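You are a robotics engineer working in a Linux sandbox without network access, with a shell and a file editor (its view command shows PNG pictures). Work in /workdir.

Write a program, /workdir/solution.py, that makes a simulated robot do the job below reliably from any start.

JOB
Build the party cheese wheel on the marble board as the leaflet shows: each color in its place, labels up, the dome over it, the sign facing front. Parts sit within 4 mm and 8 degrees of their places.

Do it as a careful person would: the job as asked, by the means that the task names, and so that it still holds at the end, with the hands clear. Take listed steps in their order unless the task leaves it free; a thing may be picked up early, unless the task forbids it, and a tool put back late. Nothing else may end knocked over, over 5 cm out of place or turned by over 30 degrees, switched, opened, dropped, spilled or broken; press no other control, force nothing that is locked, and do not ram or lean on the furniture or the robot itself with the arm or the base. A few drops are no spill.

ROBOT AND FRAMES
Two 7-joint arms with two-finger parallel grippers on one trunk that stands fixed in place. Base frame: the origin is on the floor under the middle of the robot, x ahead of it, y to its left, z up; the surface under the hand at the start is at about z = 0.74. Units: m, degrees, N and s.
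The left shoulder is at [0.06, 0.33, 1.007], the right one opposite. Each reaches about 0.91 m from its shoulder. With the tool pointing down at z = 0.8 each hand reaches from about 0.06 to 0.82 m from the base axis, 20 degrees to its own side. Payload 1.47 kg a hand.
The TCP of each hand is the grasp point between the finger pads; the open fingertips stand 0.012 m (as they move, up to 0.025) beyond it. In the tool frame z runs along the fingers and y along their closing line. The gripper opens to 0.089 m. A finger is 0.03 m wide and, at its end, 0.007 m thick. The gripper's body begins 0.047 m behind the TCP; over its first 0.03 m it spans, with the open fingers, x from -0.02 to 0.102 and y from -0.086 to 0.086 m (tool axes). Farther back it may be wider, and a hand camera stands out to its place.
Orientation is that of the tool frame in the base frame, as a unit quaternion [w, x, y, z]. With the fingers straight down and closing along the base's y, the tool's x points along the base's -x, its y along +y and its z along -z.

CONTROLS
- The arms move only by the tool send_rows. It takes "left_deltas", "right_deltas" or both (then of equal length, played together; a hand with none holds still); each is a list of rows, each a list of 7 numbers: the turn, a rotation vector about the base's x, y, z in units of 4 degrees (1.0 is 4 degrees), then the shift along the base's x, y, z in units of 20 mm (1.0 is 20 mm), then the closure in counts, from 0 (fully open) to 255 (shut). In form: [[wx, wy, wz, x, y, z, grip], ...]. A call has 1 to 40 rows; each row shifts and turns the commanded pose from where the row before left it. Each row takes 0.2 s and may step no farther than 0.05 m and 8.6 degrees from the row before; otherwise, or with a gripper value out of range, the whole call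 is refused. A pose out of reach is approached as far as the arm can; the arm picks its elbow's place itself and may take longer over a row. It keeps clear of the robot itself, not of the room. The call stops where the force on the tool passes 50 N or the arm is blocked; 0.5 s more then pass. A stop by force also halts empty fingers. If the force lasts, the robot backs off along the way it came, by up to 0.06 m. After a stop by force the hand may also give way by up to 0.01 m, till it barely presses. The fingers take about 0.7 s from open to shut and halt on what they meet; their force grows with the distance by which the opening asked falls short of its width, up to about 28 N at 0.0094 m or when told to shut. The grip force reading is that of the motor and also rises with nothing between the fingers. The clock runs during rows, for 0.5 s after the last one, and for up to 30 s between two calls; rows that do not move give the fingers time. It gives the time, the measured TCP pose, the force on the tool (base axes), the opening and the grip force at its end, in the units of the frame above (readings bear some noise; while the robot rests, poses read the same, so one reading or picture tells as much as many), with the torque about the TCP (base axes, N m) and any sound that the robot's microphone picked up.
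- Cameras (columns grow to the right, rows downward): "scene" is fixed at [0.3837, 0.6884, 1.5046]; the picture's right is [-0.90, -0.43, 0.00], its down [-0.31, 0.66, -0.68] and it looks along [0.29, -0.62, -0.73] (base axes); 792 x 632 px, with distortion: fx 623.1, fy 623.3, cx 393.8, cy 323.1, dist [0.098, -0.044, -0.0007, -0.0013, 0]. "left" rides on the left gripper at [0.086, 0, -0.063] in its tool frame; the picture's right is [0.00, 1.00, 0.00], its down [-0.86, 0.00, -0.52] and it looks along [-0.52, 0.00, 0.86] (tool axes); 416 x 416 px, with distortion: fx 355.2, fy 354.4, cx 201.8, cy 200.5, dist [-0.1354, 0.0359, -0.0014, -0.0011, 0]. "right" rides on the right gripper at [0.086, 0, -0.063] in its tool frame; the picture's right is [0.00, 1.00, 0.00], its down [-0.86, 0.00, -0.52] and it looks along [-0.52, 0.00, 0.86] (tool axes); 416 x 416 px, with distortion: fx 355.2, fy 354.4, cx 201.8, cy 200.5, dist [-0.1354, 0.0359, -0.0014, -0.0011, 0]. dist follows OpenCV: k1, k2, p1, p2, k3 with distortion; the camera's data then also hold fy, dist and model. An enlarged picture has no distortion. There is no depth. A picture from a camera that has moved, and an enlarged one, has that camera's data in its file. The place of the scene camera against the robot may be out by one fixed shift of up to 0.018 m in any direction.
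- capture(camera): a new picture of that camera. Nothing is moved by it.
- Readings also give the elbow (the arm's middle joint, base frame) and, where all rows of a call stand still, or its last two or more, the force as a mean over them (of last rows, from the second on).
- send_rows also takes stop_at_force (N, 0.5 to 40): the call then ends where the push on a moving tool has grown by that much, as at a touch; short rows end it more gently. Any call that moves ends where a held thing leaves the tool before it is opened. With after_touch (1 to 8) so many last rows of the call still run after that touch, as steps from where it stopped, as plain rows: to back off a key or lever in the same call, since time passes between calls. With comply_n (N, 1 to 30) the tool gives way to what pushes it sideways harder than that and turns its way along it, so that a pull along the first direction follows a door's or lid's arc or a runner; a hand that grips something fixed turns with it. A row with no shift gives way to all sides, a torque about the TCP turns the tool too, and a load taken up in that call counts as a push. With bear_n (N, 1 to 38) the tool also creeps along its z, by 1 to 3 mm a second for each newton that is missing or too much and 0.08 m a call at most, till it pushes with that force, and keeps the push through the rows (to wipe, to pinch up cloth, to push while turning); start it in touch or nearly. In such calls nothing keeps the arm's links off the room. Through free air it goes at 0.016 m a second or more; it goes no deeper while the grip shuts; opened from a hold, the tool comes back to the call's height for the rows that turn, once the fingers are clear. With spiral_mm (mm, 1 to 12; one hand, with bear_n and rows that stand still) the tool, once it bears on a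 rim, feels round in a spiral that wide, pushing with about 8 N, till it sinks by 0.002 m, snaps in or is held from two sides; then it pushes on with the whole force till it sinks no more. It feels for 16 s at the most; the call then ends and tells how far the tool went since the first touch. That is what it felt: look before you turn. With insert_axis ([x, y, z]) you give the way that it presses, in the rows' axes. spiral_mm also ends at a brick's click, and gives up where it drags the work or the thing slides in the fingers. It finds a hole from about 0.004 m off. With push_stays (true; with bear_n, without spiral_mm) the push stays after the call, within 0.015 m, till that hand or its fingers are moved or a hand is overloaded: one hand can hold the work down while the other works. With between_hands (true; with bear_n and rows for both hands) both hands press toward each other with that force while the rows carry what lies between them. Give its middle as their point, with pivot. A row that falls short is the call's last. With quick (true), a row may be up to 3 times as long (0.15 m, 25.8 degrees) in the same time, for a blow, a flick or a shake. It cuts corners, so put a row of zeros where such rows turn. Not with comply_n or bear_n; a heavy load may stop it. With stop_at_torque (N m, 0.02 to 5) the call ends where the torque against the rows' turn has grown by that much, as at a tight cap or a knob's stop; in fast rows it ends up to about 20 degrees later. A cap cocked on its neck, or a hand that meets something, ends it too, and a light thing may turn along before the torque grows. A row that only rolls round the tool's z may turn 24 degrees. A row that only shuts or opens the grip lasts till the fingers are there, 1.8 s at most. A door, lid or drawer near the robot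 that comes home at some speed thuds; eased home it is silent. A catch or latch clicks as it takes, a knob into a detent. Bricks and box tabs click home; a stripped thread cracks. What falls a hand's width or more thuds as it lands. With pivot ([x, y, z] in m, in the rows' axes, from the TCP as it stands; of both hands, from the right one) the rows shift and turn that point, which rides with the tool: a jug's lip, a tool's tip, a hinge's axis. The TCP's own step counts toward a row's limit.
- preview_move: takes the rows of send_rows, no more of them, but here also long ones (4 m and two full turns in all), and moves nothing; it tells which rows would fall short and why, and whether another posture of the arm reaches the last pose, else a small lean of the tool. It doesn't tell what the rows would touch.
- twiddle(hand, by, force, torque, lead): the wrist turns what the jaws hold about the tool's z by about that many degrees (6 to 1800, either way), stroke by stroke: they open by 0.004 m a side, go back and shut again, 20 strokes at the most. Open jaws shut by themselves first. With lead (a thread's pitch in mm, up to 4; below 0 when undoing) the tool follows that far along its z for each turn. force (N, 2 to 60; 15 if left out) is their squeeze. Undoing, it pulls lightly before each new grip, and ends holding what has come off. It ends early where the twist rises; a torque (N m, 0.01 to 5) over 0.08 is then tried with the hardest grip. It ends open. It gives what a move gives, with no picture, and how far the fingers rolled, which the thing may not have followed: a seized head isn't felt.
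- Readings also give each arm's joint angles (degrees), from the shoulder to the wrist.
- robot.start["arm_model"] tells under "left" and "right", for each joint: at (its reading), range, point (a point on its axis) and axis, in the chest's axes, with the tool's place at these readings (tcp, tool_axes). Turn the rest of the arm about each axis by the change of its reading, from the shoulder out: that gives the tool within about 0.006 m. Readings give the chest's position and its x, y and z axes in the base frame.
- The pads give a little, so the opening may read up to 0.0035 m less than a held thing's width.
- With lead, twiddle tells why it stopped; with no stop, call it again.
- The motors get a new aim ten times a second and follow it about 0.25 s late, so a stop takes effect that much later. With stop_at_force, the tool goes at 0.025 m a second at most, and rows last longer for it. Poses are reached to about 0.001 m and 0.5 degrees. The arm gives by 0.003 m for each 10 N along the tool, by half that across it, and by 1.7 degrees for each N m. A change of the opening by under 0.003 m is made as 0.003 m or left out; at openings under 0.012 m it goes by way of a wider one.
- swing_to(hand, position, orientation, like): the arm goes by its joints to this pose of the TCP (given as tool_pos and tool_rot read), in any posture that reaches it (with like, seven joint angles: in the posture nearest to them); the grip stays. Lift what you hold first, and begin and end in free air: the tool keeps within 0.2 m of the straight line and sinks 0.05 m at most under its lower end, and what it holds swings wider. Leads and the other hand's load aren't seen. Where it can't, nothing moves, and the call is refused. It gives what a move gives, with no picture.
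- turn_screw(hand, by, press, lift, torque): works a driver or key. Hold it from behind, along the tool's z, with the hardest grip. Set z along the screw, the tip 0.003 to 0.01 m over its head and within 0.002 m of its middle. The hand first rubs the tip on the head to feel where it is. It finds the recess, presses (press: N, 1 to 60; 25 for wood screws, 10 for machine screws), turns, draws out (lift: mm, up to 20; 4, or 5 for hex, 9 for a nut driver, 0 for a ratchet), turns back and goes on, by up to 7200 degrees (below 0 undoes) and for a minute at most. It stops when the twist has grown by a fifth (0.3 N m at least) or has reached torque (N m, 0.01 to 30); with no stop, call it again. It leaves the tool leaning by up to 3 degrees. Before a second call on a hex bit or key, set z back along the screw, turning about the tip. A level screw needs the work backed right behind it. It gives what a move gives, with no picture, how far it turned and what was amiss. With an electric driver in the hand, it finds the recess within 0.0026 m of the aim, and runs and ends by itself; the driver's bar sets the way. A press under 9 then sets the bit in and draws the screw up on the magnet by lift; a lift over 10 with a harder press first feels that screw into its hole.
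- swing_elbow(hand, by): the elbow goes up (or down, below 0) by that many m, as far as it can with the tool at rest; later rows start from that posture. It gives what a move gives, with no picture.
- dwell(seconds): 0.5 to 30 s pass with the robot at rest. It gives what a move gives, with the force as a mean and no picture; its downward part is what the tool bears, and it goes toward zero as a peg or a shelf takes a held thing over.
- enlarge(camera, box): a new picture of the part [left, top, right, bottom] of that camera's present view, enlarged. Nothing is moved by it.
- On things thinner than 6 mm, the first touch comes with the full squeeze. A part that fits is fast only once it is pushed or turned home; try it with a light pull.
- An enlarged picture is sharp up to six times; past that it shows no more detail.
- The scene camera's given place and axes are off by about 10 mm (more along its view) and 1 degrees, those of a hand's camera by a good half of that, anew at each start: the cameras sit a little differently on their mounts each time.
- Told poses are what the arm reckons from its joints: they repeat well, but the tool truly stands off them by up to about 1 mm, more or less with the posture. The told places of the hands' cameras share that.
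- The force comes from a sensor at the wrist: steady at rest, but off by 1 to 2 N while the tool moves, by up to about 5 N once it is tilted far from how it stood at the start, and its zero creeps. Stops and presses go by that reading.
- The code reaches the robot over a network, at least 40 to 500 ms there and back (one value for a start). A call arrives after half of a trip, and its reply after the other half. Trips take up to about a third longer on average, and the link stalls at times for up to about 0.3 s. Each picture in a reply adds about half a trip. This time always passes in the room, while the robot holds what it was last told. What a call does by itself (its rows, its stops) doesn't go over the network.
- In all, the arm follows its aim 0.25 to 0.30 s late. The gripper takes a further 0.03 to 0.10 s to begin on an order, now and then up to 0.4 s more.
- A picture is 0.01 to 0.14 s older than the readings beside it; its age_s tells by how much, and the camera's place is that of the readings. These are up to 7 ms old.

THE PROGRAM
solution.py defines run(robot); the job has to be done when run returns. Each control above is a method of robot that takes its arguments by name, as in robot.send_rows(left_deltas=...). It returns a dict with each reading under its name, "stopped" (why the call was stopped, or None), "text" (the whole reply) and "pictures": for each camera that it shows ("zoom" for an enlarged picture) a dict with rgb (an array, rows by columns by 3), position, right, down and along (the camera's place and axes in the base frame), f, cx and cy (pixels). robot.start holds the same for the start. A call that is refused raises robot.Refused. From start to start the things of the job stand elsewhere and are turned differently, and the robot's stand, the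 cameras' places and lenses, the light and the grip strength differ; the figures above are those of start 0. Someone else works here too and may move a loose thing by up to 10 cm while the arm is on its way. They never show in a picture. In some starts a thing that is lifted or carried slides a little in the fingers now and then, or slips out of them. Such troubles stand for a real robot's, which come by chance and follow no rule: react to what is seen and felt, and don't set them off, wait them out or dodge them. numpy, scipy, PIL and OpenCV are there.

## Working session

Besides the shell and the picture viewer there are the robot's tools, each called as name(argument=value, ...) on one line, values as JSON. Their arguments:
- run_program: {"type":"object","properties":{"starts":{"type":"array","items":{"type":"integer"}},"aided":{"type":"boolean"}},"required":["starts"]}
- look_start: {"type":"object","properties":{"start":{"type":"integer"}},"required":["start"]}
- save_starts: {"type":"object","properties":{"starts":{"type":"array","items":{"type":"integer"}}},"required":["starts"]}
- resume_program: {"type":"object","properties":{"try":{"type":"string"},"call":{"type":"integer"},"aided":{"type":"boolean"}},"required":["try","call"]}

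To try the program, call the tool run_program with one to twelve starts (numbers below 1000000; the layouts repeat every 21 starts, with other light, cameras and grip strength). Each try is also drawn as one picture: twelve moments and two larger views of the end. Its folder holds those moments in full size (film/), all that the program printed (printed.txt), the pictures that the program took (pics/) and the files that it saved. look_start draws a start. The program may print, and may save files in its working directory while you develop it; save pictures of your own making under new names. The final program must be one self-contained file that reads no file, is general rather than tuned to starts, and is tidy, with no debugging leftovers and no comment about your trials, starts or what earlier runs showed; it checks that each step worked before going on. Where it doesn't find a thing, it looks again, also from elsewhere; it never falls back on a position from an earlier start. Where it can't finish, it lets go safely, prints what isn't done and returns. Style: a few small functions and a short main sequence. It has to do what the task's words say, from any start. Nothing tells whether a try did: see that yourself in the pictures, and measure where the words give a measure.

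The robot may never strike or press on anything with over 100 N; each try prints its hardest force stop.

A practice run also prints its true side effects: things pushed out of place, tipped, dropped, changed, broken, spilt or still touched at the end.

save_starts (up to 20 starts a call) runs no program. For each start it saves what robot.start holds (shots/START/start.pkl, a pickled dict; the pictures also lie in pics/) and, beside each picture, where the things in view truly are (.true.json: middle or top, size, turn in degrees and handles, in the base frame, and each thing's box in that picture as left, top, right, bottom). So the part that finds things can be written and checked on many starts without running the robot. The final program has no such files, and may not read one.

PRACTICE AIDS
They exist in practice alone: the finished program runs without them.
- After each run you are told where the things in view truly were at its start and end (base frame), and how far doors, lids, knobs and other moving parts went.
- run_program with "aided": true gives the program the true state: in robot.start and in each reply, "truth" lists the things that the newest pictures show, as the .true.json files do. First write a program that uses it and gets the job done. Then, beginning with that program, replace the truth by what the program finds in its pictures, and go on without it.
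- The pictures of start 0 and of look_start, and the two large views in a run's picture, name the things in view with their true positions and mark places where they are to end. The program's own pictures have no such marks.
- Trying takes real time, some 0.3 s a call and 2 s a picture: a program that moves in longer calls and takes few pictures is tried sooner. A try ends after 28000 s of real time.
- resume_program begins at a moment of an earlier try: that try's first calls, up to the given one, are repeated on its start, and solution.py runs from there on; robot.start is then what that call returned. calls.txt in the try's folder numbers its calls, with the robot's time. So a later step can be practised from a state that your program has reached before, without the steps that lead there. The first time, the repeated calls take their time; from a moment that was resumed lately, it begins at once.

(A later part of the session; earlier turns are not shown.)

```bash
cd /workdir && cat src/1_geometry.py src/2_vision.py
```

```text
"""Build the party cheese wheel on the marble board, in the order of the leaflet.

Every thing is known by its shape. The hand cameras are calibrated on the board, the shapes are
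found in their pictures, and each part is looked at again before it is gripped, while it is held
and after it is let go. Poses are 4 x 4 matrices in the base frame; units are m and degrees.
"""
import contextlib
import functools
import itertools
from dataclasses import dataclass, field

import cv2
import numpy as np
from numpy.linalg import inv, norm
from scipy.optimize import least_squares, linear_sum_assignment
from scipy.spatial import ConvexHull
from scipy.spatial.transform import Rotation

TABLE = 0.74
UP = np.array([0.0, 0.0, 1.0])


class Trouble(Exception):
    """A step did not work out, and has to be looked at anew."""


class NoGrip(Trouble):
    """There is no grip that takes a thing where it has to go."""


class GiveUp(Exception):
    """The job cannot be finished."""


# ---------------------------------------------------------------- poses

def frame(shift=(0, 0, 0), turn=(0, 0, 0)):
    pose = np.eye(4)
    pose[:3, :3] = Rotation.from_rotvec(np.asarray(turn, float), degrees=True).as_matrix()
    pose[:3, 3] = shift
    return pose


def level(x=0.0, y=0.0, z=0.0, yaw=0.0):
    c, s = np.cos(np.radians(yaw)), np.sin(np.radians(yaw))
    return np.array([[c, -s, 0, x], [s, c, 0, y], [0, 0, 1, z], [0, 0, 0, 1.0]])


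def moved(pose, shift):
    return level(*shift) @ pose


def apply(pose, points):
    return points @ pose[:3, :3].T + pose[:3, 3]


def turn_between(a, b):
    """The rotation vector, in base axes, that turns pose a into pose b."""
    return Rotation.from_matrix(b[:3, :3] @ a[:3, :3].T).as_rotvec(degrees=True)


def gap(a, b):
    return norm(b[:3, 3] - a[:3, 3]), norm(turn_between(a, b))


def heading(pose):
    return np.degrees(np.arctan2(-pose[0, 1], pose[1, 1]))


def wrap(angle):
    return (angle + 180) % 360 - 180


def unit(vectors):
    return vectors / np.maximum(norm(vectors, axis=-1, keepdims=True), 1e-12)


# ---------------------------------------------------------------- shapes

def box(xs, ys, zs):
    return np.array(list(itertools.product(xs, ys, zs)), float)


def flat(outline, z):
    return np.column_stack([outline, np.full(len(outline), z)])


def rectangle(x, y, length, width, z):
    return flat([x, y] + np.array([[-1, -1], [1, -1], [1, 1], [-1, 1], [-1, -1]]) * [length / 2, width / 2], z)


def arc(radius, z, half=180.0, steps=32):
    angles = np.radians(np.linspace(-half, half, steps + 1))
    return flat(radius * np.column_stack([np.cos(angles), np.sin(angles)]), z)


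def lathe(*profile):
    return np.vstack([arc(radius, z)[1:] for radius, z in profile])


def drum(radius, bottom, top, rounding):
    shoulder = np.radians([0, 22.5, 45, 67.5, 90])
    return lathe((radius, bottom), *zip(radius - rounding * (1 - np.cos(shoulder)), top - rounding * (1 - np.sin(shoulder))))


def hull_edges(corners):
    """The edges of a convex solid: both ends, and the normals of the two faces that meet there."""
    hull = ConvexHull(corners)
    normals = hull.equations[:, :3]
    for i, others in enumerate(hull.neighbors):
        for k, j in enumerate(others):
            if j > i and normals[i] @ normals[j] < 0.9995:
                yield *corners[np.delete(hull.simplices[i], k)], normals[i], normals[j]


def hull_planes(corners):
    return np.unique(ConvexHull(corners).equations.round(6), axis=0)


def sample_edges(edges, pitch):
    """Points along the edges, and the index of the edge that each lies on."""
    counts = [max(1, round(norm(edge[1] - edge[0]) / pitch)) for edge in edges]
    points = [a + np.outer((np.arange(n) + 0.5) / n, b - a) for (a, b, *_), n in zip(edges, counts)]
    return np.vstack(points), np.repeat(np.arange(len(edges)), counts)


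class Shape:
    """Convex solids with lines marked on their tops. Clear solids hide nothing; unseen ones only take up room."""

    def __init__(self, solids, marks=(), clear=(), unseen=(), pitch=0.003):
        edges = [edge for solid in (*solids, *clear) for edge in hull_edges(solid)]
        lines = [(a, b, UP, UP) for mark in marks for a, b in zip(mark, mark[1:])]
        self.points, index = sample_edges(edges + lines, pitch)
        table = np.array(edges + lines)[index]
        self.tangents = unit(table[:, 1] - table[:, 0])
        self.normals = table[:, 2:]
        self.sharp = (index >= len(edges)) | ((table[:, 2] * table[:, 3]).sum(1) < 0.87)
        self.opaque = [hull_planes(solid) for solid in solids]
        self.bulk = self.opaque + [hull_planes(solid) for solid in (*clear, *unseen)]
        self.corners = np.vstack([*solids, *clear, *unseen])
        skin = np.vstack([self.corners, sample_edges(edges, 0.008)[0]])
        self.skin = skin[np.unique((skin / 0.004).round(), axis=0, return_index=True)[1]]
        seen = np.vstack([*solids, *clear])
        self.middle = (seen.min(0) + seen.max(0)) / 2
        self.girth = np.sort(np.ptp(seen, axis=0))[0]
        self.radius = norm(seen - self.middle, axis=1).max()
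        self.span = norm(self.corners - self.middle, axis=1).max()

    def distance(self, pose, points):
        """How far the points are from the shape, at the least; below zero inside it."""
        local = apply(inv(pose), points)
        far = norm(local - self.middle, axis=1) - self.span
        near = far < 0.05
        if near.any():
            far[near] = np.min([(local[near] @ p[:, :3].T + p[:, 3]).max(1) for p in self.bulk], axis=0)
        return far


def wedge_ring(z, inset=0.0):
    rind = arc(0.0799 - inset, z, np.degrees(np.arcsin((0.0286 - 1.3 * inset) / (0.0799 - inset))), 6)
    return np.vstack([rind, box([0.0281 + inset], np.array([-1, 1]) * (0.0095 - 0.67 * inset), [z])]) - [WEDGE_RADIUS, 0, 0]


def board_shape():
    """The board's origin lies under the middle of the wheel, with x toward the socket."""
    def slab(bottom, top):
        return np.vstack([apply(level(0.018 + 0.11 * x, 0.085 * y, 0, np.degrees(np.arctan2(y, x))), arc(0.0199, z, 45, 4))
                          for x, y, z in box([-1, 1], [-1, 1], [bottom, top])])

    spokes = [apply(level(yaw=22.5 + 45 * k), box([0.031, 0.078], [y], [0.0277])) for k in range(8) for y in (-0.0012, 0.0012)]
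    rings = [arc(0.0845, 0.032, steps=64), arc(0.081, 0.032, steps=64), arc(0.0271, 0.032), arc(0.0232, 0.032)]
    return Shape([slab(0.0015, 0.019), box([SOCKET - 0.0158, SOCKET + 0.0158], [-0.0178, 0.0178], [0.02, 0.0458])],
                 [rectangle(SOCKET, 0, 0.0124, 0.016, 0.046), rectangle(-0.101, 0, 0.0158, 0.1, 0.0201), *spokes, *rings],
                 unseen=[slab(0, 0.02), lathe((0.085, 0.02), (0.085, 0.032))], pitch=0.005)


WEDGE_RADIUS, SOCKET = 0.054, 0.122
BOARD = board_shape()
LEAFLET = Shape([np.vstack([box([x], [-0.21, 0.21], [z]) for x, z in ((0, 0), (0.153, 0.265), (0.155, 0.264), (0.003, 0))])],
                unseen=[box([0.1, 0.195], [-0.21, 0.21], [0, 0.1])], pitch=0.01)
WEDGE = Shape([np.vstack([wedge_ring(0, 0.0015), wedge_ring(0.0026), wedge_ring(0.0417), wedge_ring(0.044, 0.0015)])],
              [rectangle(0.0117, 0, 0.0114, 0.0304, 0.0442)])
JAR = Shape([lathe((0.0205, 0), (0.022, 0.0018), (0.022, 0.049), (0.0206, 0.052)), drum(0.0212, 0.052, 0.064, 0.0023)])
DOME = Shape([drum(0.0148, 0.0914, 0.1087, 0.003)], clear=[drum(0.0896, 0, 0.081, 0.0079)], pitch=0.008)
POST = Shape([box([-0.006, 0.006], [-0.008, 0.008], [0, 0.1003]), box([-0.006, 0.006], [-0.016, 0.016], [0.1003, 0.1158])],
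             [box([x], [-0.016, 0.016], [0.116]) for x in (-0.003, 0.003)])
SIGN = Shape([box([-0.0015, 0.0015], [-0.035, 0.035], [0, 0.058])])
BLOCK = Shape([box([-0.028, 0.028], [-0.07, 0.07], [0, 0.0216])], [rectangle(0, 0.046, 0.014, 0.018, 0.0218)], pitch=0.005)
SIGN_IN_BLOCK = level(0.0006, -0.024, 0.010)
SIGN_IN_POST = level(z=0.104)


# ---------------------------------------------------------------- pictures

# How far a fit may shift (m) and turn (degrees) a shape along and about x, y and z.
ON_TABLE = (0.02, 0.02, 0.0002, 0.1, 0.1, 20)
ANY_WAY = (0.01, 0.01, 0.01, 5, 5, 10)
SEATED = (0.005, 0.005, 0.003, 3, 3, 5)
IN_SLOT = (0.005, 0.005, 0.0003, 0.3, 4, 3)
IN_HAND = (0.005, 0.0008, 0.005, 1, 8, 1.5)


def hidden(points, eye, solids, swell):
    """Which points the solids, grown by swell, hide from the eye."""
    result = np.zeros(len(points), bool)
    for planes in solids:
        height = points @ planes[:, :3].T + planes[:, 3] - swell
        slope = (eye - points) @ planes[:, :3].T
        crossing = -height / np.where(np.abs(slope) < 1e-12, 1e-12, slope)
        result |= np.where(slope < 0, crossing, 0).max(1).clip(0) < np.where(slope >= 0, crossing, 1).min(1).clip(max=1)
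    return result


class View:
    """An undistorted picture, the told and the true place of its camera, and what is known to block its sight."""

    def __init__(self, picture, told, mount, screens):
        self.told, self.pose = told, told @ mount
        self.eye = self.pose[:3, 3]
        self.f, self.centre = picture["f"], np.array([picture["cx"], picture["cy"]])
        self.rgb = cv2.GaussianBlur(picture["rgb"].astype(np.float32), (0, 0), 0.8)
        self.size = np.array(self.rgb.shape[1::-1])
        self.screens = list(screens)
        self.tone = np.sqrt(self.rgb / max(self.rgb.mean(), 40.0) + 0.03)
        self.edges = self._edge_map()
        self.solid = self._not_table()

    def _edge_map(self):
        """Edge strength from 0 to 1, with twice the edge's direction as its phase."""
        tone = cv2.GaussianBlur(self.tone, (0, 0), 0.7)
        slope = (cv2.Sobel(tone, cv2.CV_32F, 1, 0) + 1j * cv2.Sobel(tone, cv2.CV_32F, 0, 1)) / 8
        doubled = (slope ** 2).sum(2)
        return doubled / (np.abs(doubled) + 0.012 ** 2)

    def _not_table(self):
        """From 0 on the blue table top to 1 on everything else."""
        red, green, blue = np.moveaxis(self.rgb + 4, 2, 0)
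        blueness = np.minimum((green - red) / (green + red), (blue - green) / (blue + green))
        table = (blueness > 0.05) & (green > 35)
        if table.mean() < 0.02:
            return np.ones_like(green)
        pale = (0.7 - blueness / np.median(blueness[table])) / 0.3
        dark = (0.65 - green / np.median(green[table])) / 0.15
        return np.maximum(pale, dark).clip(0, 1)

    def project(self, points):
        local = (points - self.eye) @ self.pose[:3, :3]
        return self.f * local[..., :2] / np.maximum(local[..., 2:], 1e-3) + self.centre

    def ground(self, pixels, z):
        rays = flat((pixels - self.centre) / self.f, 1) @ self.pose[:3, :3].T
        return self.eye + rays * (z - self.eye[2]) / np.minimum(rays[:, 2:], -0.05)

    def metres_per_pixel(self, points):
        return np.maximum((points - self.eye) @ self.pose[:3, 2], 0.01) / self.f

    def sees(self, points):
        pixels = self.project(points)
        seen = ((pixels > 2) & (pixels < self.size - 3)).all(1)
        for shape, pose in self.screens:
            eye, local = apply(inv(pose), self.eye), apply(inv(pose), points)
            near = seen & (norm(np.cross(unit(local - eye), shape.middle - eye), axis=1) < shape.radius + 0.002)
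            if near.any():
                seen[near] = ~hidden(local[near], eye, shape.opaque, 0.0008)
        return seen

    def at(self, image, pixels):
        x, y = np.moveaxis(np.clip(pixels + 0.5, 0, self.size - 1).astype(int), -1, 0)
        return image[y, x]

    def outline(self, shape, pose):
        """The shape's edge points in sight: places, pixels, outward normals, which of them lie on
        its silhouette, and what share they are of those that face the camera."""
        eye = apply(inv(pose), self.eye)
        facing = np.einsum("nkj,nj->nk", shape.normals, eye - shape.points) > 0
        rim = facing[:, 0] != facing[:, 1]
        index = np.flatnonzero(rim | (facing[:, 0] & shape.sharp))
        index = index[~hidden(shape.points[index], eye, shape.opaque, -1e-4)]
        seen = self.sees(apply(pose, shape.points[index]))
        index = index[seen]
        points = apply(pose, shape.points[index])
        pixels = self.project(points)
        along = unit(self.project(points + 1e-4 * shape.tangents[index] @ pose[:3, :3].T) - pixels)
        outward = self.project(points + 1e-4 * shape.normals[index].sum(1) @ pose[:3, :3].T) - pixels
        normals = along[:, ::-1] * [1, -1]
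        normals[(normals * outward).sum(1) < 0] *= -1
        return points, pixels, normals, rim[index], seen.sum() / max(len(seen), 1)

    def seek_edges(self, pixels, normals, window):
        """For each pixel, how far along its normal the likeliest edge lies, and how clear it is."""
        steps = np.arange(-np.ceil(window) - 1, np.ceil(window) + 1.1, 0.5)
        profile = 0
        for side in (-1.2, 0, 1.2):
            line = (pixels + side * normals[:, ::-1] * [1, -1])[:, None] + steps[:, None] * normals[:, None]
            profile += cv2.remap(self.tone, line.astype(np.float32), None, cv2.INTER_LINEAR, borderMode=cv2.BORDER_REPLICATE) / 3
        slope = norm(profile[:, 2:] - profile[:, :-2], axis=2)
        before, here, after, steps = slope[:, :-2], slope[:, 1:-1], slope[:, 2:], steps[2:-2]
        merit = ((here >= before) & (here > after)) * np.sqrt(here) * np.exp(-(steps / window) ** 2)
        best = np.arange(len(pixels)), merit.argmax(1)
        fine = (before - after)[best] / np.minimum((before - 2 * here + after)[best], -1e-9) / 4
        return steps[best[1]] + fine.clip(-0.5, 0.5), (merit[best] > 0) * (here[best] / 0.02).clip(0, 1) ** 2


def rate(view, shape, pose, on_table=False, shifts=np.zeros((1, 2))):
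    """How well the picture shows the shape there, up to 1, for each shift in pixels."""
    points, pixels, normals, rim, share = view.outline(shape, pose)
    if rim.sum() < 12 or share < (0.7 if on_table else 0.25 * (len(points) < 60)):
        return np.zeros(len(shifts))
    places = pixels + shifts[:, None]
    score = (view.at(view.edges, places) * (normals @ [1, -1j]) ** 2).real.mean(1)
    step = normals[rim] * np.maximum(0.0014 / view.metres_per_pixel(points[rim]), 1.5)[:, None]
    inside, outside = places[:, rim] - step, places[:, rim] + 2 * step
    if on_table and shape is not DOME:
        score = (score + (view.at(view.solid, inside) - view.at(view.solid, outside)).mean(1)) / 2
    if shape is SIGN:
        red, green, _ = np.moveaxis(view.at(view.rgb, inside), 2, 0)
        score *= (1.5 * (red > 1.2 * green).mean(1)).clip(0, 1)
    return score


def fit(views, shape, pose, slack, window=0.005, axes=np.eye(4)):
    """Move the shape, as far as the slack about the given axes allows, till its edges lie on those seen."""
    pivot = moved(axes, apply(pose, shape.middle) - axes[:3, 3])
    scale = np.r_[slack[:3], np.radians(slack[3:])]
    total = np.zeros(6)
    for reach in np.geomspace(window, 0.0008, 6):
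        rows = []
        for view in views:
            points, pixels, normals, _, _ = view.outline(shape, pose)
            if len(points) < 12:
                continue
            size = view.metres_per_pixel(points)
            offsets, clear = view.seek_edges(pixels, normals, max(2.0, reach / size.mean()))
            ray = -(normals * (pixels - view.centre)).sum(1) / view.f
            push = np.column_stack([normals, ray]) @ view.pose[:3, :3].T @ pivot[:3, :3]
            noise = np.maximum(max(reach / 4, 0.0002), 0.4 * size)
            rows.append(np.column_stack([push / noise[:, None], np.cross(apply(inv(pivot), points), push) / noise[:, None],
                                         offsets * size / noise, clear * min(1, 40 / len(points))]))
        if not rows:
            break
        jacobian, errors, trust = np.split(np.vstack(rows), [6, 7], axis=1)
        jacobian, step = jacobian * scale, np.zeros(6)
        for _ in range(6):
            weights = trust[:, 0] / (1 + (errors[:, 0] - jacobian @ step) ** 2 / 2)
            step = np.linalg.solve(jacobian.T * weights @ jacobian + np.eye(6), jacobian.T @ (weights * errors[:, 0]) - total)
        total += step
        pose = pivot @ frame(step[:3] * scale[:3], step[3:] * slack[3:]) @ inv(pivot) @ pose
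    return pose


def best_of(views, shape, poses, on_table=False):
    """The highest score that any of the poses gets, and that pose."""
    scores = [np.mean([rate(view, shape, pose, on_table) for view in views]) for pose in poses]
    return max(scores), poses[np.argmax(scores)]


def search(view, shape, poses, reach, slack=ON_TABLE, on_table=False, axes=np.eye(4)):
    """The best fit, and its score, of the shape at any of the poses, shifted level by up to reach."""
    middle = apply(poses[0], shape.middle)
    grid = flat(box(*[np.linspace(-reach, reach, 19)] * 2, [0])[:, :2], 0)
    shifts = view.project(middle + grid) - view.project(middle)
    scores = np.array([rate(view, shape, pose, on_table, shifts) for pose in poses])
    fits = [fit([view], shape, moved(poses[k], grid[scores[k].argmax()]), slack, max(0.004, reach / 5), axes)
            for k in np.argsort(-scores.max(1))[:3]]
    return best_of([view], shape, fits, on_table)


def spun(shape, rest, point, count):
    """The shape in a resting pose, with its middle over the point, turned every way."""
    middle = apply(rest, shape.middle)
    return [level(*point[:2], 0, yaw) @ moved(rest, [-middle[0], -middle[1], 0]) for yaw in np.arange(count) * 360 / count]


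def blobs(view):
    """The pixels in the middle of whatever stands on the table, thickest first, with their thickness."""
    count, labels, stats, _ = cv2.connectedComponentsWithStats((view.solid < 0.5).astype(np.uint8))
    large = [k for k in range(1, count) if stats[k, cv2.CC_STAT_AREA] > 0.02 * labels.size]
    if not large:
        return
    top = np.zeros(labels.shape, np.uint8)
    cv2.fillConvexPoly(top, cv2.convexHull(cv2.findNonZero(np.isin(labels, large).astype(np.uint8))), 1)
    filled = cv2.morphologyEx((view.solid >= 0.5).astype(np.uint8), cv2.MORPH_CLOSE, np.ones((5, 5)))
    depth = cv2.distanceTransform(np.pad(top & filled, 1), cv2.DIST_L2, 5)[1:-1, 1:-1]
    ridge = np.where(depth >= cv2.dilate(depth, np.ones((3, 3))) - 0.5, depth, 0)
    while ridge.max() > 1.5:
        pixel = np.array(np.unravel_index(ridge.argmax(), ridge.shape)[::-1])
        size = view.metres_per_pixel(view.ground(pixel[None], TABLE + 0.03))[0]
        yield pixel, 2 * ridge.max() * size
        cv2.circle(ridge, pixel.tolist(), int(max(0.018 / size, 0.8 * ridge.max())), 0, -1)


def colours(view, pose, points):
    """The colours at those of a thing's points that are in sight."""
    points = apply(pose, points)
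    return view.at(view.rgb, view.project(points[view.sees(points)]))
```

```bash
cd /workdir && cat src/3_arm.py src/4_bench.py
```

```text
# ---------------------------------------------------------------- arms

DOWN = frame(turn=(0, 180, 0))
CAMERA = frame((0.0862, 0, -0.0632), (0, -31.1, 0)) @ level(yaw=90)
SHOULDER = {"left": np.array([0.06, 0.33, 1.007]), "right": np.array([0.06, -0.33, 1.007])}
UPPER_ARM, FOREARM, WRIST_OFFSET, TOOL_LENGTH = 0.2977, 0.3512, 0.076, 0.247
REACH = 0.638
OPEN = 0.089
HOME_POSTURE = (-15, -5, 0, 115, 0, 75, -15)


def fingertip(opening):
    """How far the fingertips stand beyond the TCP."""
    return np.interp(opening, [0, 0.03, 0.051, 0.061, OPEN], [0.0246, 0.025, 0.0228, 0.0207, 0.012])


class Gripper:
    """The hand at one opening: the shape that its camera sees, and points with the room they need."""
    made = {}

    def __init__(self, opening):
        half, tip = opening / 2, fingertip(opening)
        pad = np.vstack([box([-0.015, 0.015], [half, half + 0.007], [tip - 0.04, tip - 0.003]),
                         box([-0.012, 0.012], [half, half + 0.007], [tip])])
        back = box([-0.011, 0.011], [half + 0.002, half + 0.0135], [tip - 0.048, tip - 0.01])
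        link = np.vstack([box([-0.016, 0.016], [half, half + 0.02], [tip - 0.04]), box([-0.016, 0.016], [0.01], [-0.06]),
                          box([-0.012, 0.012], [0.052 + 0.77 * half], [-0.053 - 0.35 * half])])
        fingers = [solid * [1, side, 1] for solid in (pad, back, link) for side in (1, -1)]
        body = [box([-0.024, 0.024], [-0.052, 0.052], [-0.15, -0.05]), box([0.066, 0.106], [-0.016, 0.016], [-0.11, -0.062]),
                box([-0.056, -0.024], [-0.02, 0.02], [-0.128, -0.088]), box([-0.04, 0.04], [-0.04, 0.04], [-0.29, -0.15])]
        self.shape = Shape(fingers, unseen=body, pitch=0.02)
        parts = [(fingers[:4], 0.004, 0.0), (fingers[4:], 0.012, 0.003), (body, 0.012, 0.01)]
        points = [sample_edges([e for solid in solids for e in hull_edges(solid)], pitch)[0] for solids, pitch, _ in parts]
        self.points = np.vstack(points)
        self.room = np.repeat([room for _, _, room in parts], [len(p) for p in points])

    @classmethod
    def at(cls, opening):
        key = int(round(1000 * min(max(opening, 0), OPEN)))
        if key not in cls.made:
            cls.made[key] = cls(key / 1000)
        return cls.made[key]


def wrist(hand, poses):
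    """Where tool poses put the wrist, from the shoulder, and how far they twist the last joint."""
    x, z = poses[..., :3, 0], poses[..., :3, 2]
    flange = poses[..., :3, 3] - TOOL_LENGTH * z - SHOULDER[hand]
    out = unit(flange - (flange * z).sum(-1, keepdims=True) * z)
    return flange - WRIST_OFFSET * out, np.degrees(np.arctan2((np.cross(out, x) * z).sum(-1), (out * x).sum(-1)))


def wrist_bend(hand, poses):
    """With the elbow high: how far the fingers bend down from the forearm, and how far sideways."""
    place, fingers = wrist(hand, poses)[0], poses[..., :3, 2]
    stretch, outward = norm(place, axis=-1), unit(place * [1, 1, 0])
    forearm = np.arccos(place[..., 2] / stretch) + np.arccos(((FOREARM ** 2 + stretch ** 2 - UPPER_ARM ** 2) / (2 * FOREARM * stretch)).clip(-1, 1))
    bend = np.arctan2((fingers * outward).sum(-1), fingers[..., 2]) % (2 * np.pi) - forearm
    return np.degrees(bend) - 12.7, np.degrees(np.arcsin(np.cross(outward, fingers)[..., 2].clip(-1, 1)))


def strain(hand, poses):
    """How awkward tool poses are for an arm; infinite where it should not go."""
    (place, twist), (bend, skew) = wrist(hand, poses), wrist_bend(hand, poses)
    stretch, across = norm(place, axis=-1), norm(place[..., :2], axis=-1)
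    able = (stretch < REACH) & (across > 0.15) & (place[..., 0] > 0.03) & (np.abs(twist) < 160) & (poses[..., 2, 2] < -0.4) & (bend > -20)
    excess = [(stretch - 0.57) / 0.05, (np.abs(twist) - 120) / 30, (0.25 - across) / 0.08, (15 - bend) / 30, (np.abs(skew) - 20) / 30]
    return np.where(able, (np.clip(excess, 0, None) ** 2).sum(0), np.inf)


def backed_off(poses, distance):
    """Tool poses drawn back as straight upward as the fingers' closing line allows."""
    closing, result = poses[..., :3, 1], poses.copy()
    result[..., :3, 3] += distance * unit(UP - closing * closing[..., 2:])
    return result


def drawn_in(hand, pose):
    """The pose, shifted level by as little as brings it comfortably into reach."""
    for _ in range(40):
        place, _ = wrist(hand, pose)
        sign = int(norm(place[:2]) < 0.14) - int(norm(place) > REACH)
        if not sign:
            break
        pose = moved(pose, 0.005 * sign * unit(place * [1, 1, 0]))
    return pose


def line(hand, start, end):
    """Poses on the way from start to end, turning the way round that the wrist allows."""
    yaw = wrap(heading(end) - heading(start))
    tilt = turn_between(start, level(yaw=-yaw) @ end)
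    ways = []
    for spin in (yaw, yaw - np.copysign(360, yaw)):
        count = int(max(gap(start, end)[0] / 0.015, np.hypot(spin, 1.5 * norm(tilt)) / 7) + 0.999)
        way = [level(*(start[:3, 3] + t * (end - start)[:3, 3]), spin * t) @ frame(turn=tilt * t) @ moved(start, -start[:3, 3])
               for t in np.linspace(0, 1, count + 1)]
        if np.abs(np.diff(wrist(hand, np.array(way))[1])).max(initial=0) < 180:
            return way[1:]
        ways.append(way[1:])
    return ways[0]


class Arm:
    """One arm, its gripper and its camera. The grip is the tool's pose in the load's frame; the source is where the load stood."""

    def __init__(self, robot, hand):
        self.robot, self.hand, self.state = robot, hand, robot.start
        self.closure = 0.0
        self.load = self.grip = self.width = self.source = None
        self.mount = np.eye(4)
        self.model = {key: np.array(value) for key, value in robot.start["arm_model"][hand].items()}
        self.home = level(0.42, 1.4 * SHOULDER[hand][1], 1.06, 180) @ DOWN

    @property
    def pose(self):
        w, x, y, z = self.state[self.hand + "_tool_rot"]
        return frame(self.state[self.hand + "_tool_pos"], Rotation.from_quat([x, y, z, w]).as_rotvec(degrees=True))

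    @property
    def opening(self):
        return self.state[self.hand + "_width"]

    @property
    def holds(self):
        return self.load is not None and self.opening > self.width - 0.006

    def linkage(self, joints):
        """The tool's pose at these joint angles, and how a degree of each joint shifts and turns it."""
        pose, lines = level(*self.state["chest position"]), []
        for point, axis, angle in zip(self.model["point"], self.model["axis"], joints - self.model["at"]):
            lines.append((apply(pose, point), pose[:3, :3] @ axis))
            pose = pose @ frame(point, axis * angle) @ level(*-point)
        tool = pose @ frame(self.model["tcp"], Rotation.from_matrix(self.model["tool_axes"].T).as_rotvec(degrees=True))
        points, axes = np.swapaxes(lines, 0, 1)
        return tool, np.hstack([np.radians(np.cross(axes, tool[:3, 3] - points)), axes]).T

    def postures(self, poses, joints=None):
        """Joint angles that pass smoothly through the poses, eased toward a high elbow and away from the limits."""
        exact, steady, eased = np.repeat([1e5, 300], 3), np.array([1, 1, 1, 1, 0.5, 0.5, 0.1]), np.array([0, 0, 0.45, 0, 0.4, 0, 0])
        joints = np.array(self.state[self.hand + "_joint angles"] if joints is None else joints, float)
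        for count, pose in enumerate(poses):
            last, ease = joints, eased * (count > 0)
            for _ in range(4):
                tool, slopes = self.linkage(joints)
                excess = joints - joints.clip(*(self.model["range"] + [10, -10]).T)
                rows = np.vstack([slopes * exact[:, None], np.diag(steady), np.diag(ease), np.diag(3.0 * (excess != 0))])
                wanted = np.r_[np.r_[(pose - tool)[:3, 3], turn_between(tool, pose)] * exact, (last - joints) * steady, -joints * ease, -3 * excess]
                step = np.linalg.lstsq(rows, wanted, rcond=None)[0]
                joints = joints + step / max(1, norm(step) / 20)
            yield joints

    def send(self, steps, **options):
        """Play steps of (turn, shift); tell whether they ran to their end."""
        rows = [[*map(float, np.r_[turn] / 4), *map(float, np.r_[shift] / 0.02), self.closure] for turn, shift in steps]
        self.state = self.robot.send_rows(**{self.hand + "_deltas": rows}, **options)
        return not self.state["stopped"]

    def rest(self, rows=2, **options):
        return self.send([(np.zeros(3), np.zeros(3))] * rows, **options)

    def set_opening(self, opening):
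        self.closure = float(np.clip(255 * (1 - opening / OPEN), 0, 255))
        self.rest(1)

    def shift_to(self, pose, step=0.012, **options):
        """A short, straight move; tell whether it ran to its end."""
        start = self.pose
        distance, angle = gap(start, pose)
        count = min(int(max(distance / step, angle / 6)) + 1, 38)
        piece = turn_between(start, pose) / count, (pose - start)[:3, 3] / count
        return self.send([piece] * count + [(np.zeros(3), np.zeros(3))] * 2, **options)

    def aim(self, pose, point):
        """Shift to a pose, and then finely, till a point that rides on the tool is where that pose puts it."""
        arrived = self.shift_to(pose)
        for _ in range(2):
            error = apply(pose, point) - apply(self.pose, point)
            if arrived and norm(error[:2]) > 0.0004:
                arrived = self.shift_to(moved(self.pose, 0.6 * error))
        if not arrived:
            raise Trouble("the hand was stopped")

    def feel_to(self, pose):
        """A slow move that ends at a touch; tell whether there was none."""
        return self.shift_to(pose, 0.005, stop_at_force=5)

    def lower(self, depth):
        return self.feel_to(moved(self.pose, -depth * UP))

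    def rise(self, height):
        if not self.shift_to(moved(self.pose, height * UP)):
            raise Trouble("the hand was stopped as it rose")

    def swing(self, pose, posture):
        """Go to a pose by the joints, or straight where that is refused."""
        x, y, z, w = Rotation.from_matrix(pose[:3, :3]).as_quat().tolist()
        try:
            self.state = self.robot.swing_to(hand=self.hand, position=pose[:3, 3].tolist(), orientation=[w, x, y, z], like=posture.tolist())
        except self.robot.Refused:
            self.shift_to(pose, 0.03)
        if self.state["stopped"]:
            raise Trouble("the arm was stopped on its way")

    def picture(self, target=None, radius=0.0):
        """What the camera sees, enlarged to the given radius round a target if there is one."""
        left = top = 0.0
        side = 416.0
        if target is not None:
            local = apply(inv(self.pose @ CAMERA @ self.mount), target)
            lens = self.robot.start["pictures"][self.hand]
            ray, depth = local[:2] / max(local[2], 0.03), max(local[2], 0.03)
            middle = lens["f"] * ray / (1 - lens["dist"][0] * ray @ ray) + [lens["cx"], lens["cy"]]
            side = np.clip(2 * lens["f"] * radius / depth, 70, 416)
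            left, top = np.clip(middle - side / 2, 0, 416 - side)
        reply = self.robot.enlarge(camera=self.hand, box=[int(v) for v in (left, top, left + side, top + side)])
        return View(reply["pictures"]["zoom"], self.pose @ CAMERA, self.mount, [(Gripper.at(self.opening).shape, self.pose)])


def viewpoints(hand, target, distance, slants=range(0, 60, 8), bearing=0, rolls=range(-180, 180, 15)):
    """Tool poses in reach whose camera faces the target: slant by slant, and the easiest roll first."""
    x, y = (target - SHOULDER[hand])[:2]
    for slant in slants:
        aim = level(*target, np.degrees(np.arctan2(y, x)) + bearing) @ frame(turn=(0, -slant, 0))
        poses = np.array([aim @ level(yaw=180 + roll) @ DOWN @ level(z=-distance, yaw=90) @ inv(CAMERA) for roll in rolls])
        costs = strain(hand, poses)
        yield from (poses[k] for k in np.argsort(costs + poses[:, 2, 2]) if costs[k] < 2)


# ---------------------------------------------------------------- the table and the ways over it

@dataclass(eq=False)
class Thing:
    name: str
    shape: Shape
    pose: np.ndarray
    tints: list = field(default_factory=list)
    checked: bool = False

    @property
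    def middle(self):
        return apply(self.pose, self.shape.middle)

    @property
    def upright(self):
        return self.pose[2, 2] > 0.95


class Bench:
    """The arms, the things that are known to be on the table, and the tool poses at which something went wrong."""

    def __init__(self, robot):
        self.arms = [Arm(robot, "left"), Arm(robot, "right")]
        self.things = []
        self.last_seen = {}
        self.mishaps = []

    def get(self, name):
        return next((thing for thing in self.things if thing.name == name), None)

    def forget(self, *things):
        self.last_seen.update({thing.name: thing.middle for thing in things if thing})
        self.things = [thing for thing in self.things if thing not in things]

    def nearest_arm(self, point):
        return self.arms[int(point[1] < 0)]

    def screened(self, view, but=None):
        """The view, with all known things but one as blocks to its sight."""
        view.screens[1:] = [(thing.shape, thing.pose) for thing in self.things if thing is not but]
        return view

    def clearance(self, tool, opening, load=None, grip=None):
        """The room round the hand at a tool pose, leaving out the load; with a grip, also round the load."""
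        hand = Gripper.at(opening)
        points, room = apply(tool, hand.points), hand.room
        if grip is not None:
            points = np.vstack([points, apply(tool @ inv(grip), load.shape.skin)])
            room = np.r_[room, np.zeros(len(load.shape.skin))]
        gaps = [(points[:, 2] - TABLE - room).min()]
        for thing in self.things:
            if thing is not load and norm(points - thing.middle, axis=1).min() < thing.shape.span + 0.05:
                gaps.append((thing.shape.distance(thing.pose, points) - room).min())
                gaps.append(hand.shape.distance(tool, apply(thing.pose, thing.shape.skin)).min())
        return min(gaps)

    def is_clear(self, arm, tool):
        return self.clearance(tool, arm.opening, arm.load, arm.grip) > 0.012

    def way(self, arm, goal):
        """The lowest clear way to a tool pose on which the wrist does not flip: up, across and down."""
        start, far = arm.pose, gap(arm.pose, goal)[0] > 0.05
        lowest = TABLE + 0.16 if far and not arm.load else min(start[2, 3], goal[2, 3])
        for height in np.arange(lowest, 1.2, 0.015):
            ends = [moved(pose, UP * max(0, height - pose[2, 3])) for pose in (start, goal)]
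            across = [ends[0], *(drawn_in(arm.hand, pose) for pose in line(arm.hand, *ends))]
            flips = far and height < 1.05 and wrist_bend(arm.hand, np.array(across))[0].min() < 12
            if not flips and all(self.is_clear(arm, pose) for pose in across[1:-1]):
                return [start, *line(arm.hand, start, ends[0]), *across[1:], *line(arm.hand, across[-1], goal)]
        raise Trouble("there is no clear way for the arm")

    def keeps_to(self, arm, poses, postures):
        """Whether one swing from the first posture to the last stays near the poses and clear of things."""
        marks = np.array([[0, 0, 0.03], [0.1, 0, -0.06], [0, 0, -0.15]])
        tools = [arm.linkage(joints)[0] for joints in np.linspace(postures[0], postures[-1], len(poses))]
        strays = [norm(apply(tool, marks) - apply(pose, marks), axis=1).max() for tool, pose in zip(tools, poses)]
        return max(strays) < 0.035 and all(stray < 0.003 or self.clearance(tool, arm.opening, arm.load, arm.grip) > 0.008 + stray / 4
                                           for tool, stray in zip(tools, strays))

    def travel(self, arm, goal):
        """Take an arm to a tool pose in as few swings as are safe. With a load they are short, and so slow."""
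        poses = self.way(arm, goal)
        postures, at = list(arm.postures(poses)), 0
        while at < len(poses) - 1:
            ends = range(min(at + (10 if arm.load else 30), len(poses) - 1), at + 1, -1)
            at = next((end for end in ends if self.keeps_to(arm, poses[at:end + 1], postures[at:end + 1])), at + 1)
            arm.swing(poses[at], postures[at])
        arm.rest()

    def unfold(self):
        """Swing both arms, high above the table, into the posture that all later ones grow from."""
        for arm in self.arms:
            arm.swing(arm.home, list(arm.postures([arm.home] * 8, HOME_POSTURE))[-1])

    def park(self, arm):
        if gap(arm.pose, arm.home)[0] > 0.02:
            self.travel(arm, arm.home)

    def go(self, arm, goal):
        """Take an arm to a tool pose, with the other one out of its way."""
        self.park(self.arms[1 - self.arms.index(arm)])
        self.travel(arm, goal)

    def face(self, arm, target, distance, **how):
        """Aim the camera at the target; tell whether there was a pose for that."""
        for pose in viewpoints(arm.hand, target, distance, **how):
            if self.clearance(pose, arm.opening) > 0.03:
                self.go(arm, pose)
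                return True
        return False

    def look_round(self, target, radius, bearings=(0, 70, -70, 180)):
        """Slanting pictures of a place from those sides that the nearer arm can reach."""
        arm = self.nearest_arm(target)
        return [arm.picture(target, radius) for bearing in bearings
                if self.face(arm, target, 0.28, bearing=bearing, slants=(32, 40, 24, 48))]

    def overlook(self, arm, x, y):
        """A picture from high above a place."""
        bearing = np.degrees(np.arctan2(y - SHOULDER[arm.hand][1], x - SHOULDER[arm.hand][0]))
        self.go(arm, drawn_in(arm.hand, level(x, y, TABLE + 0.44, 180 + bearing) @ DOWN @ level(yaw=90) @ inv(CAMERA)))
        return arm.picture()
```

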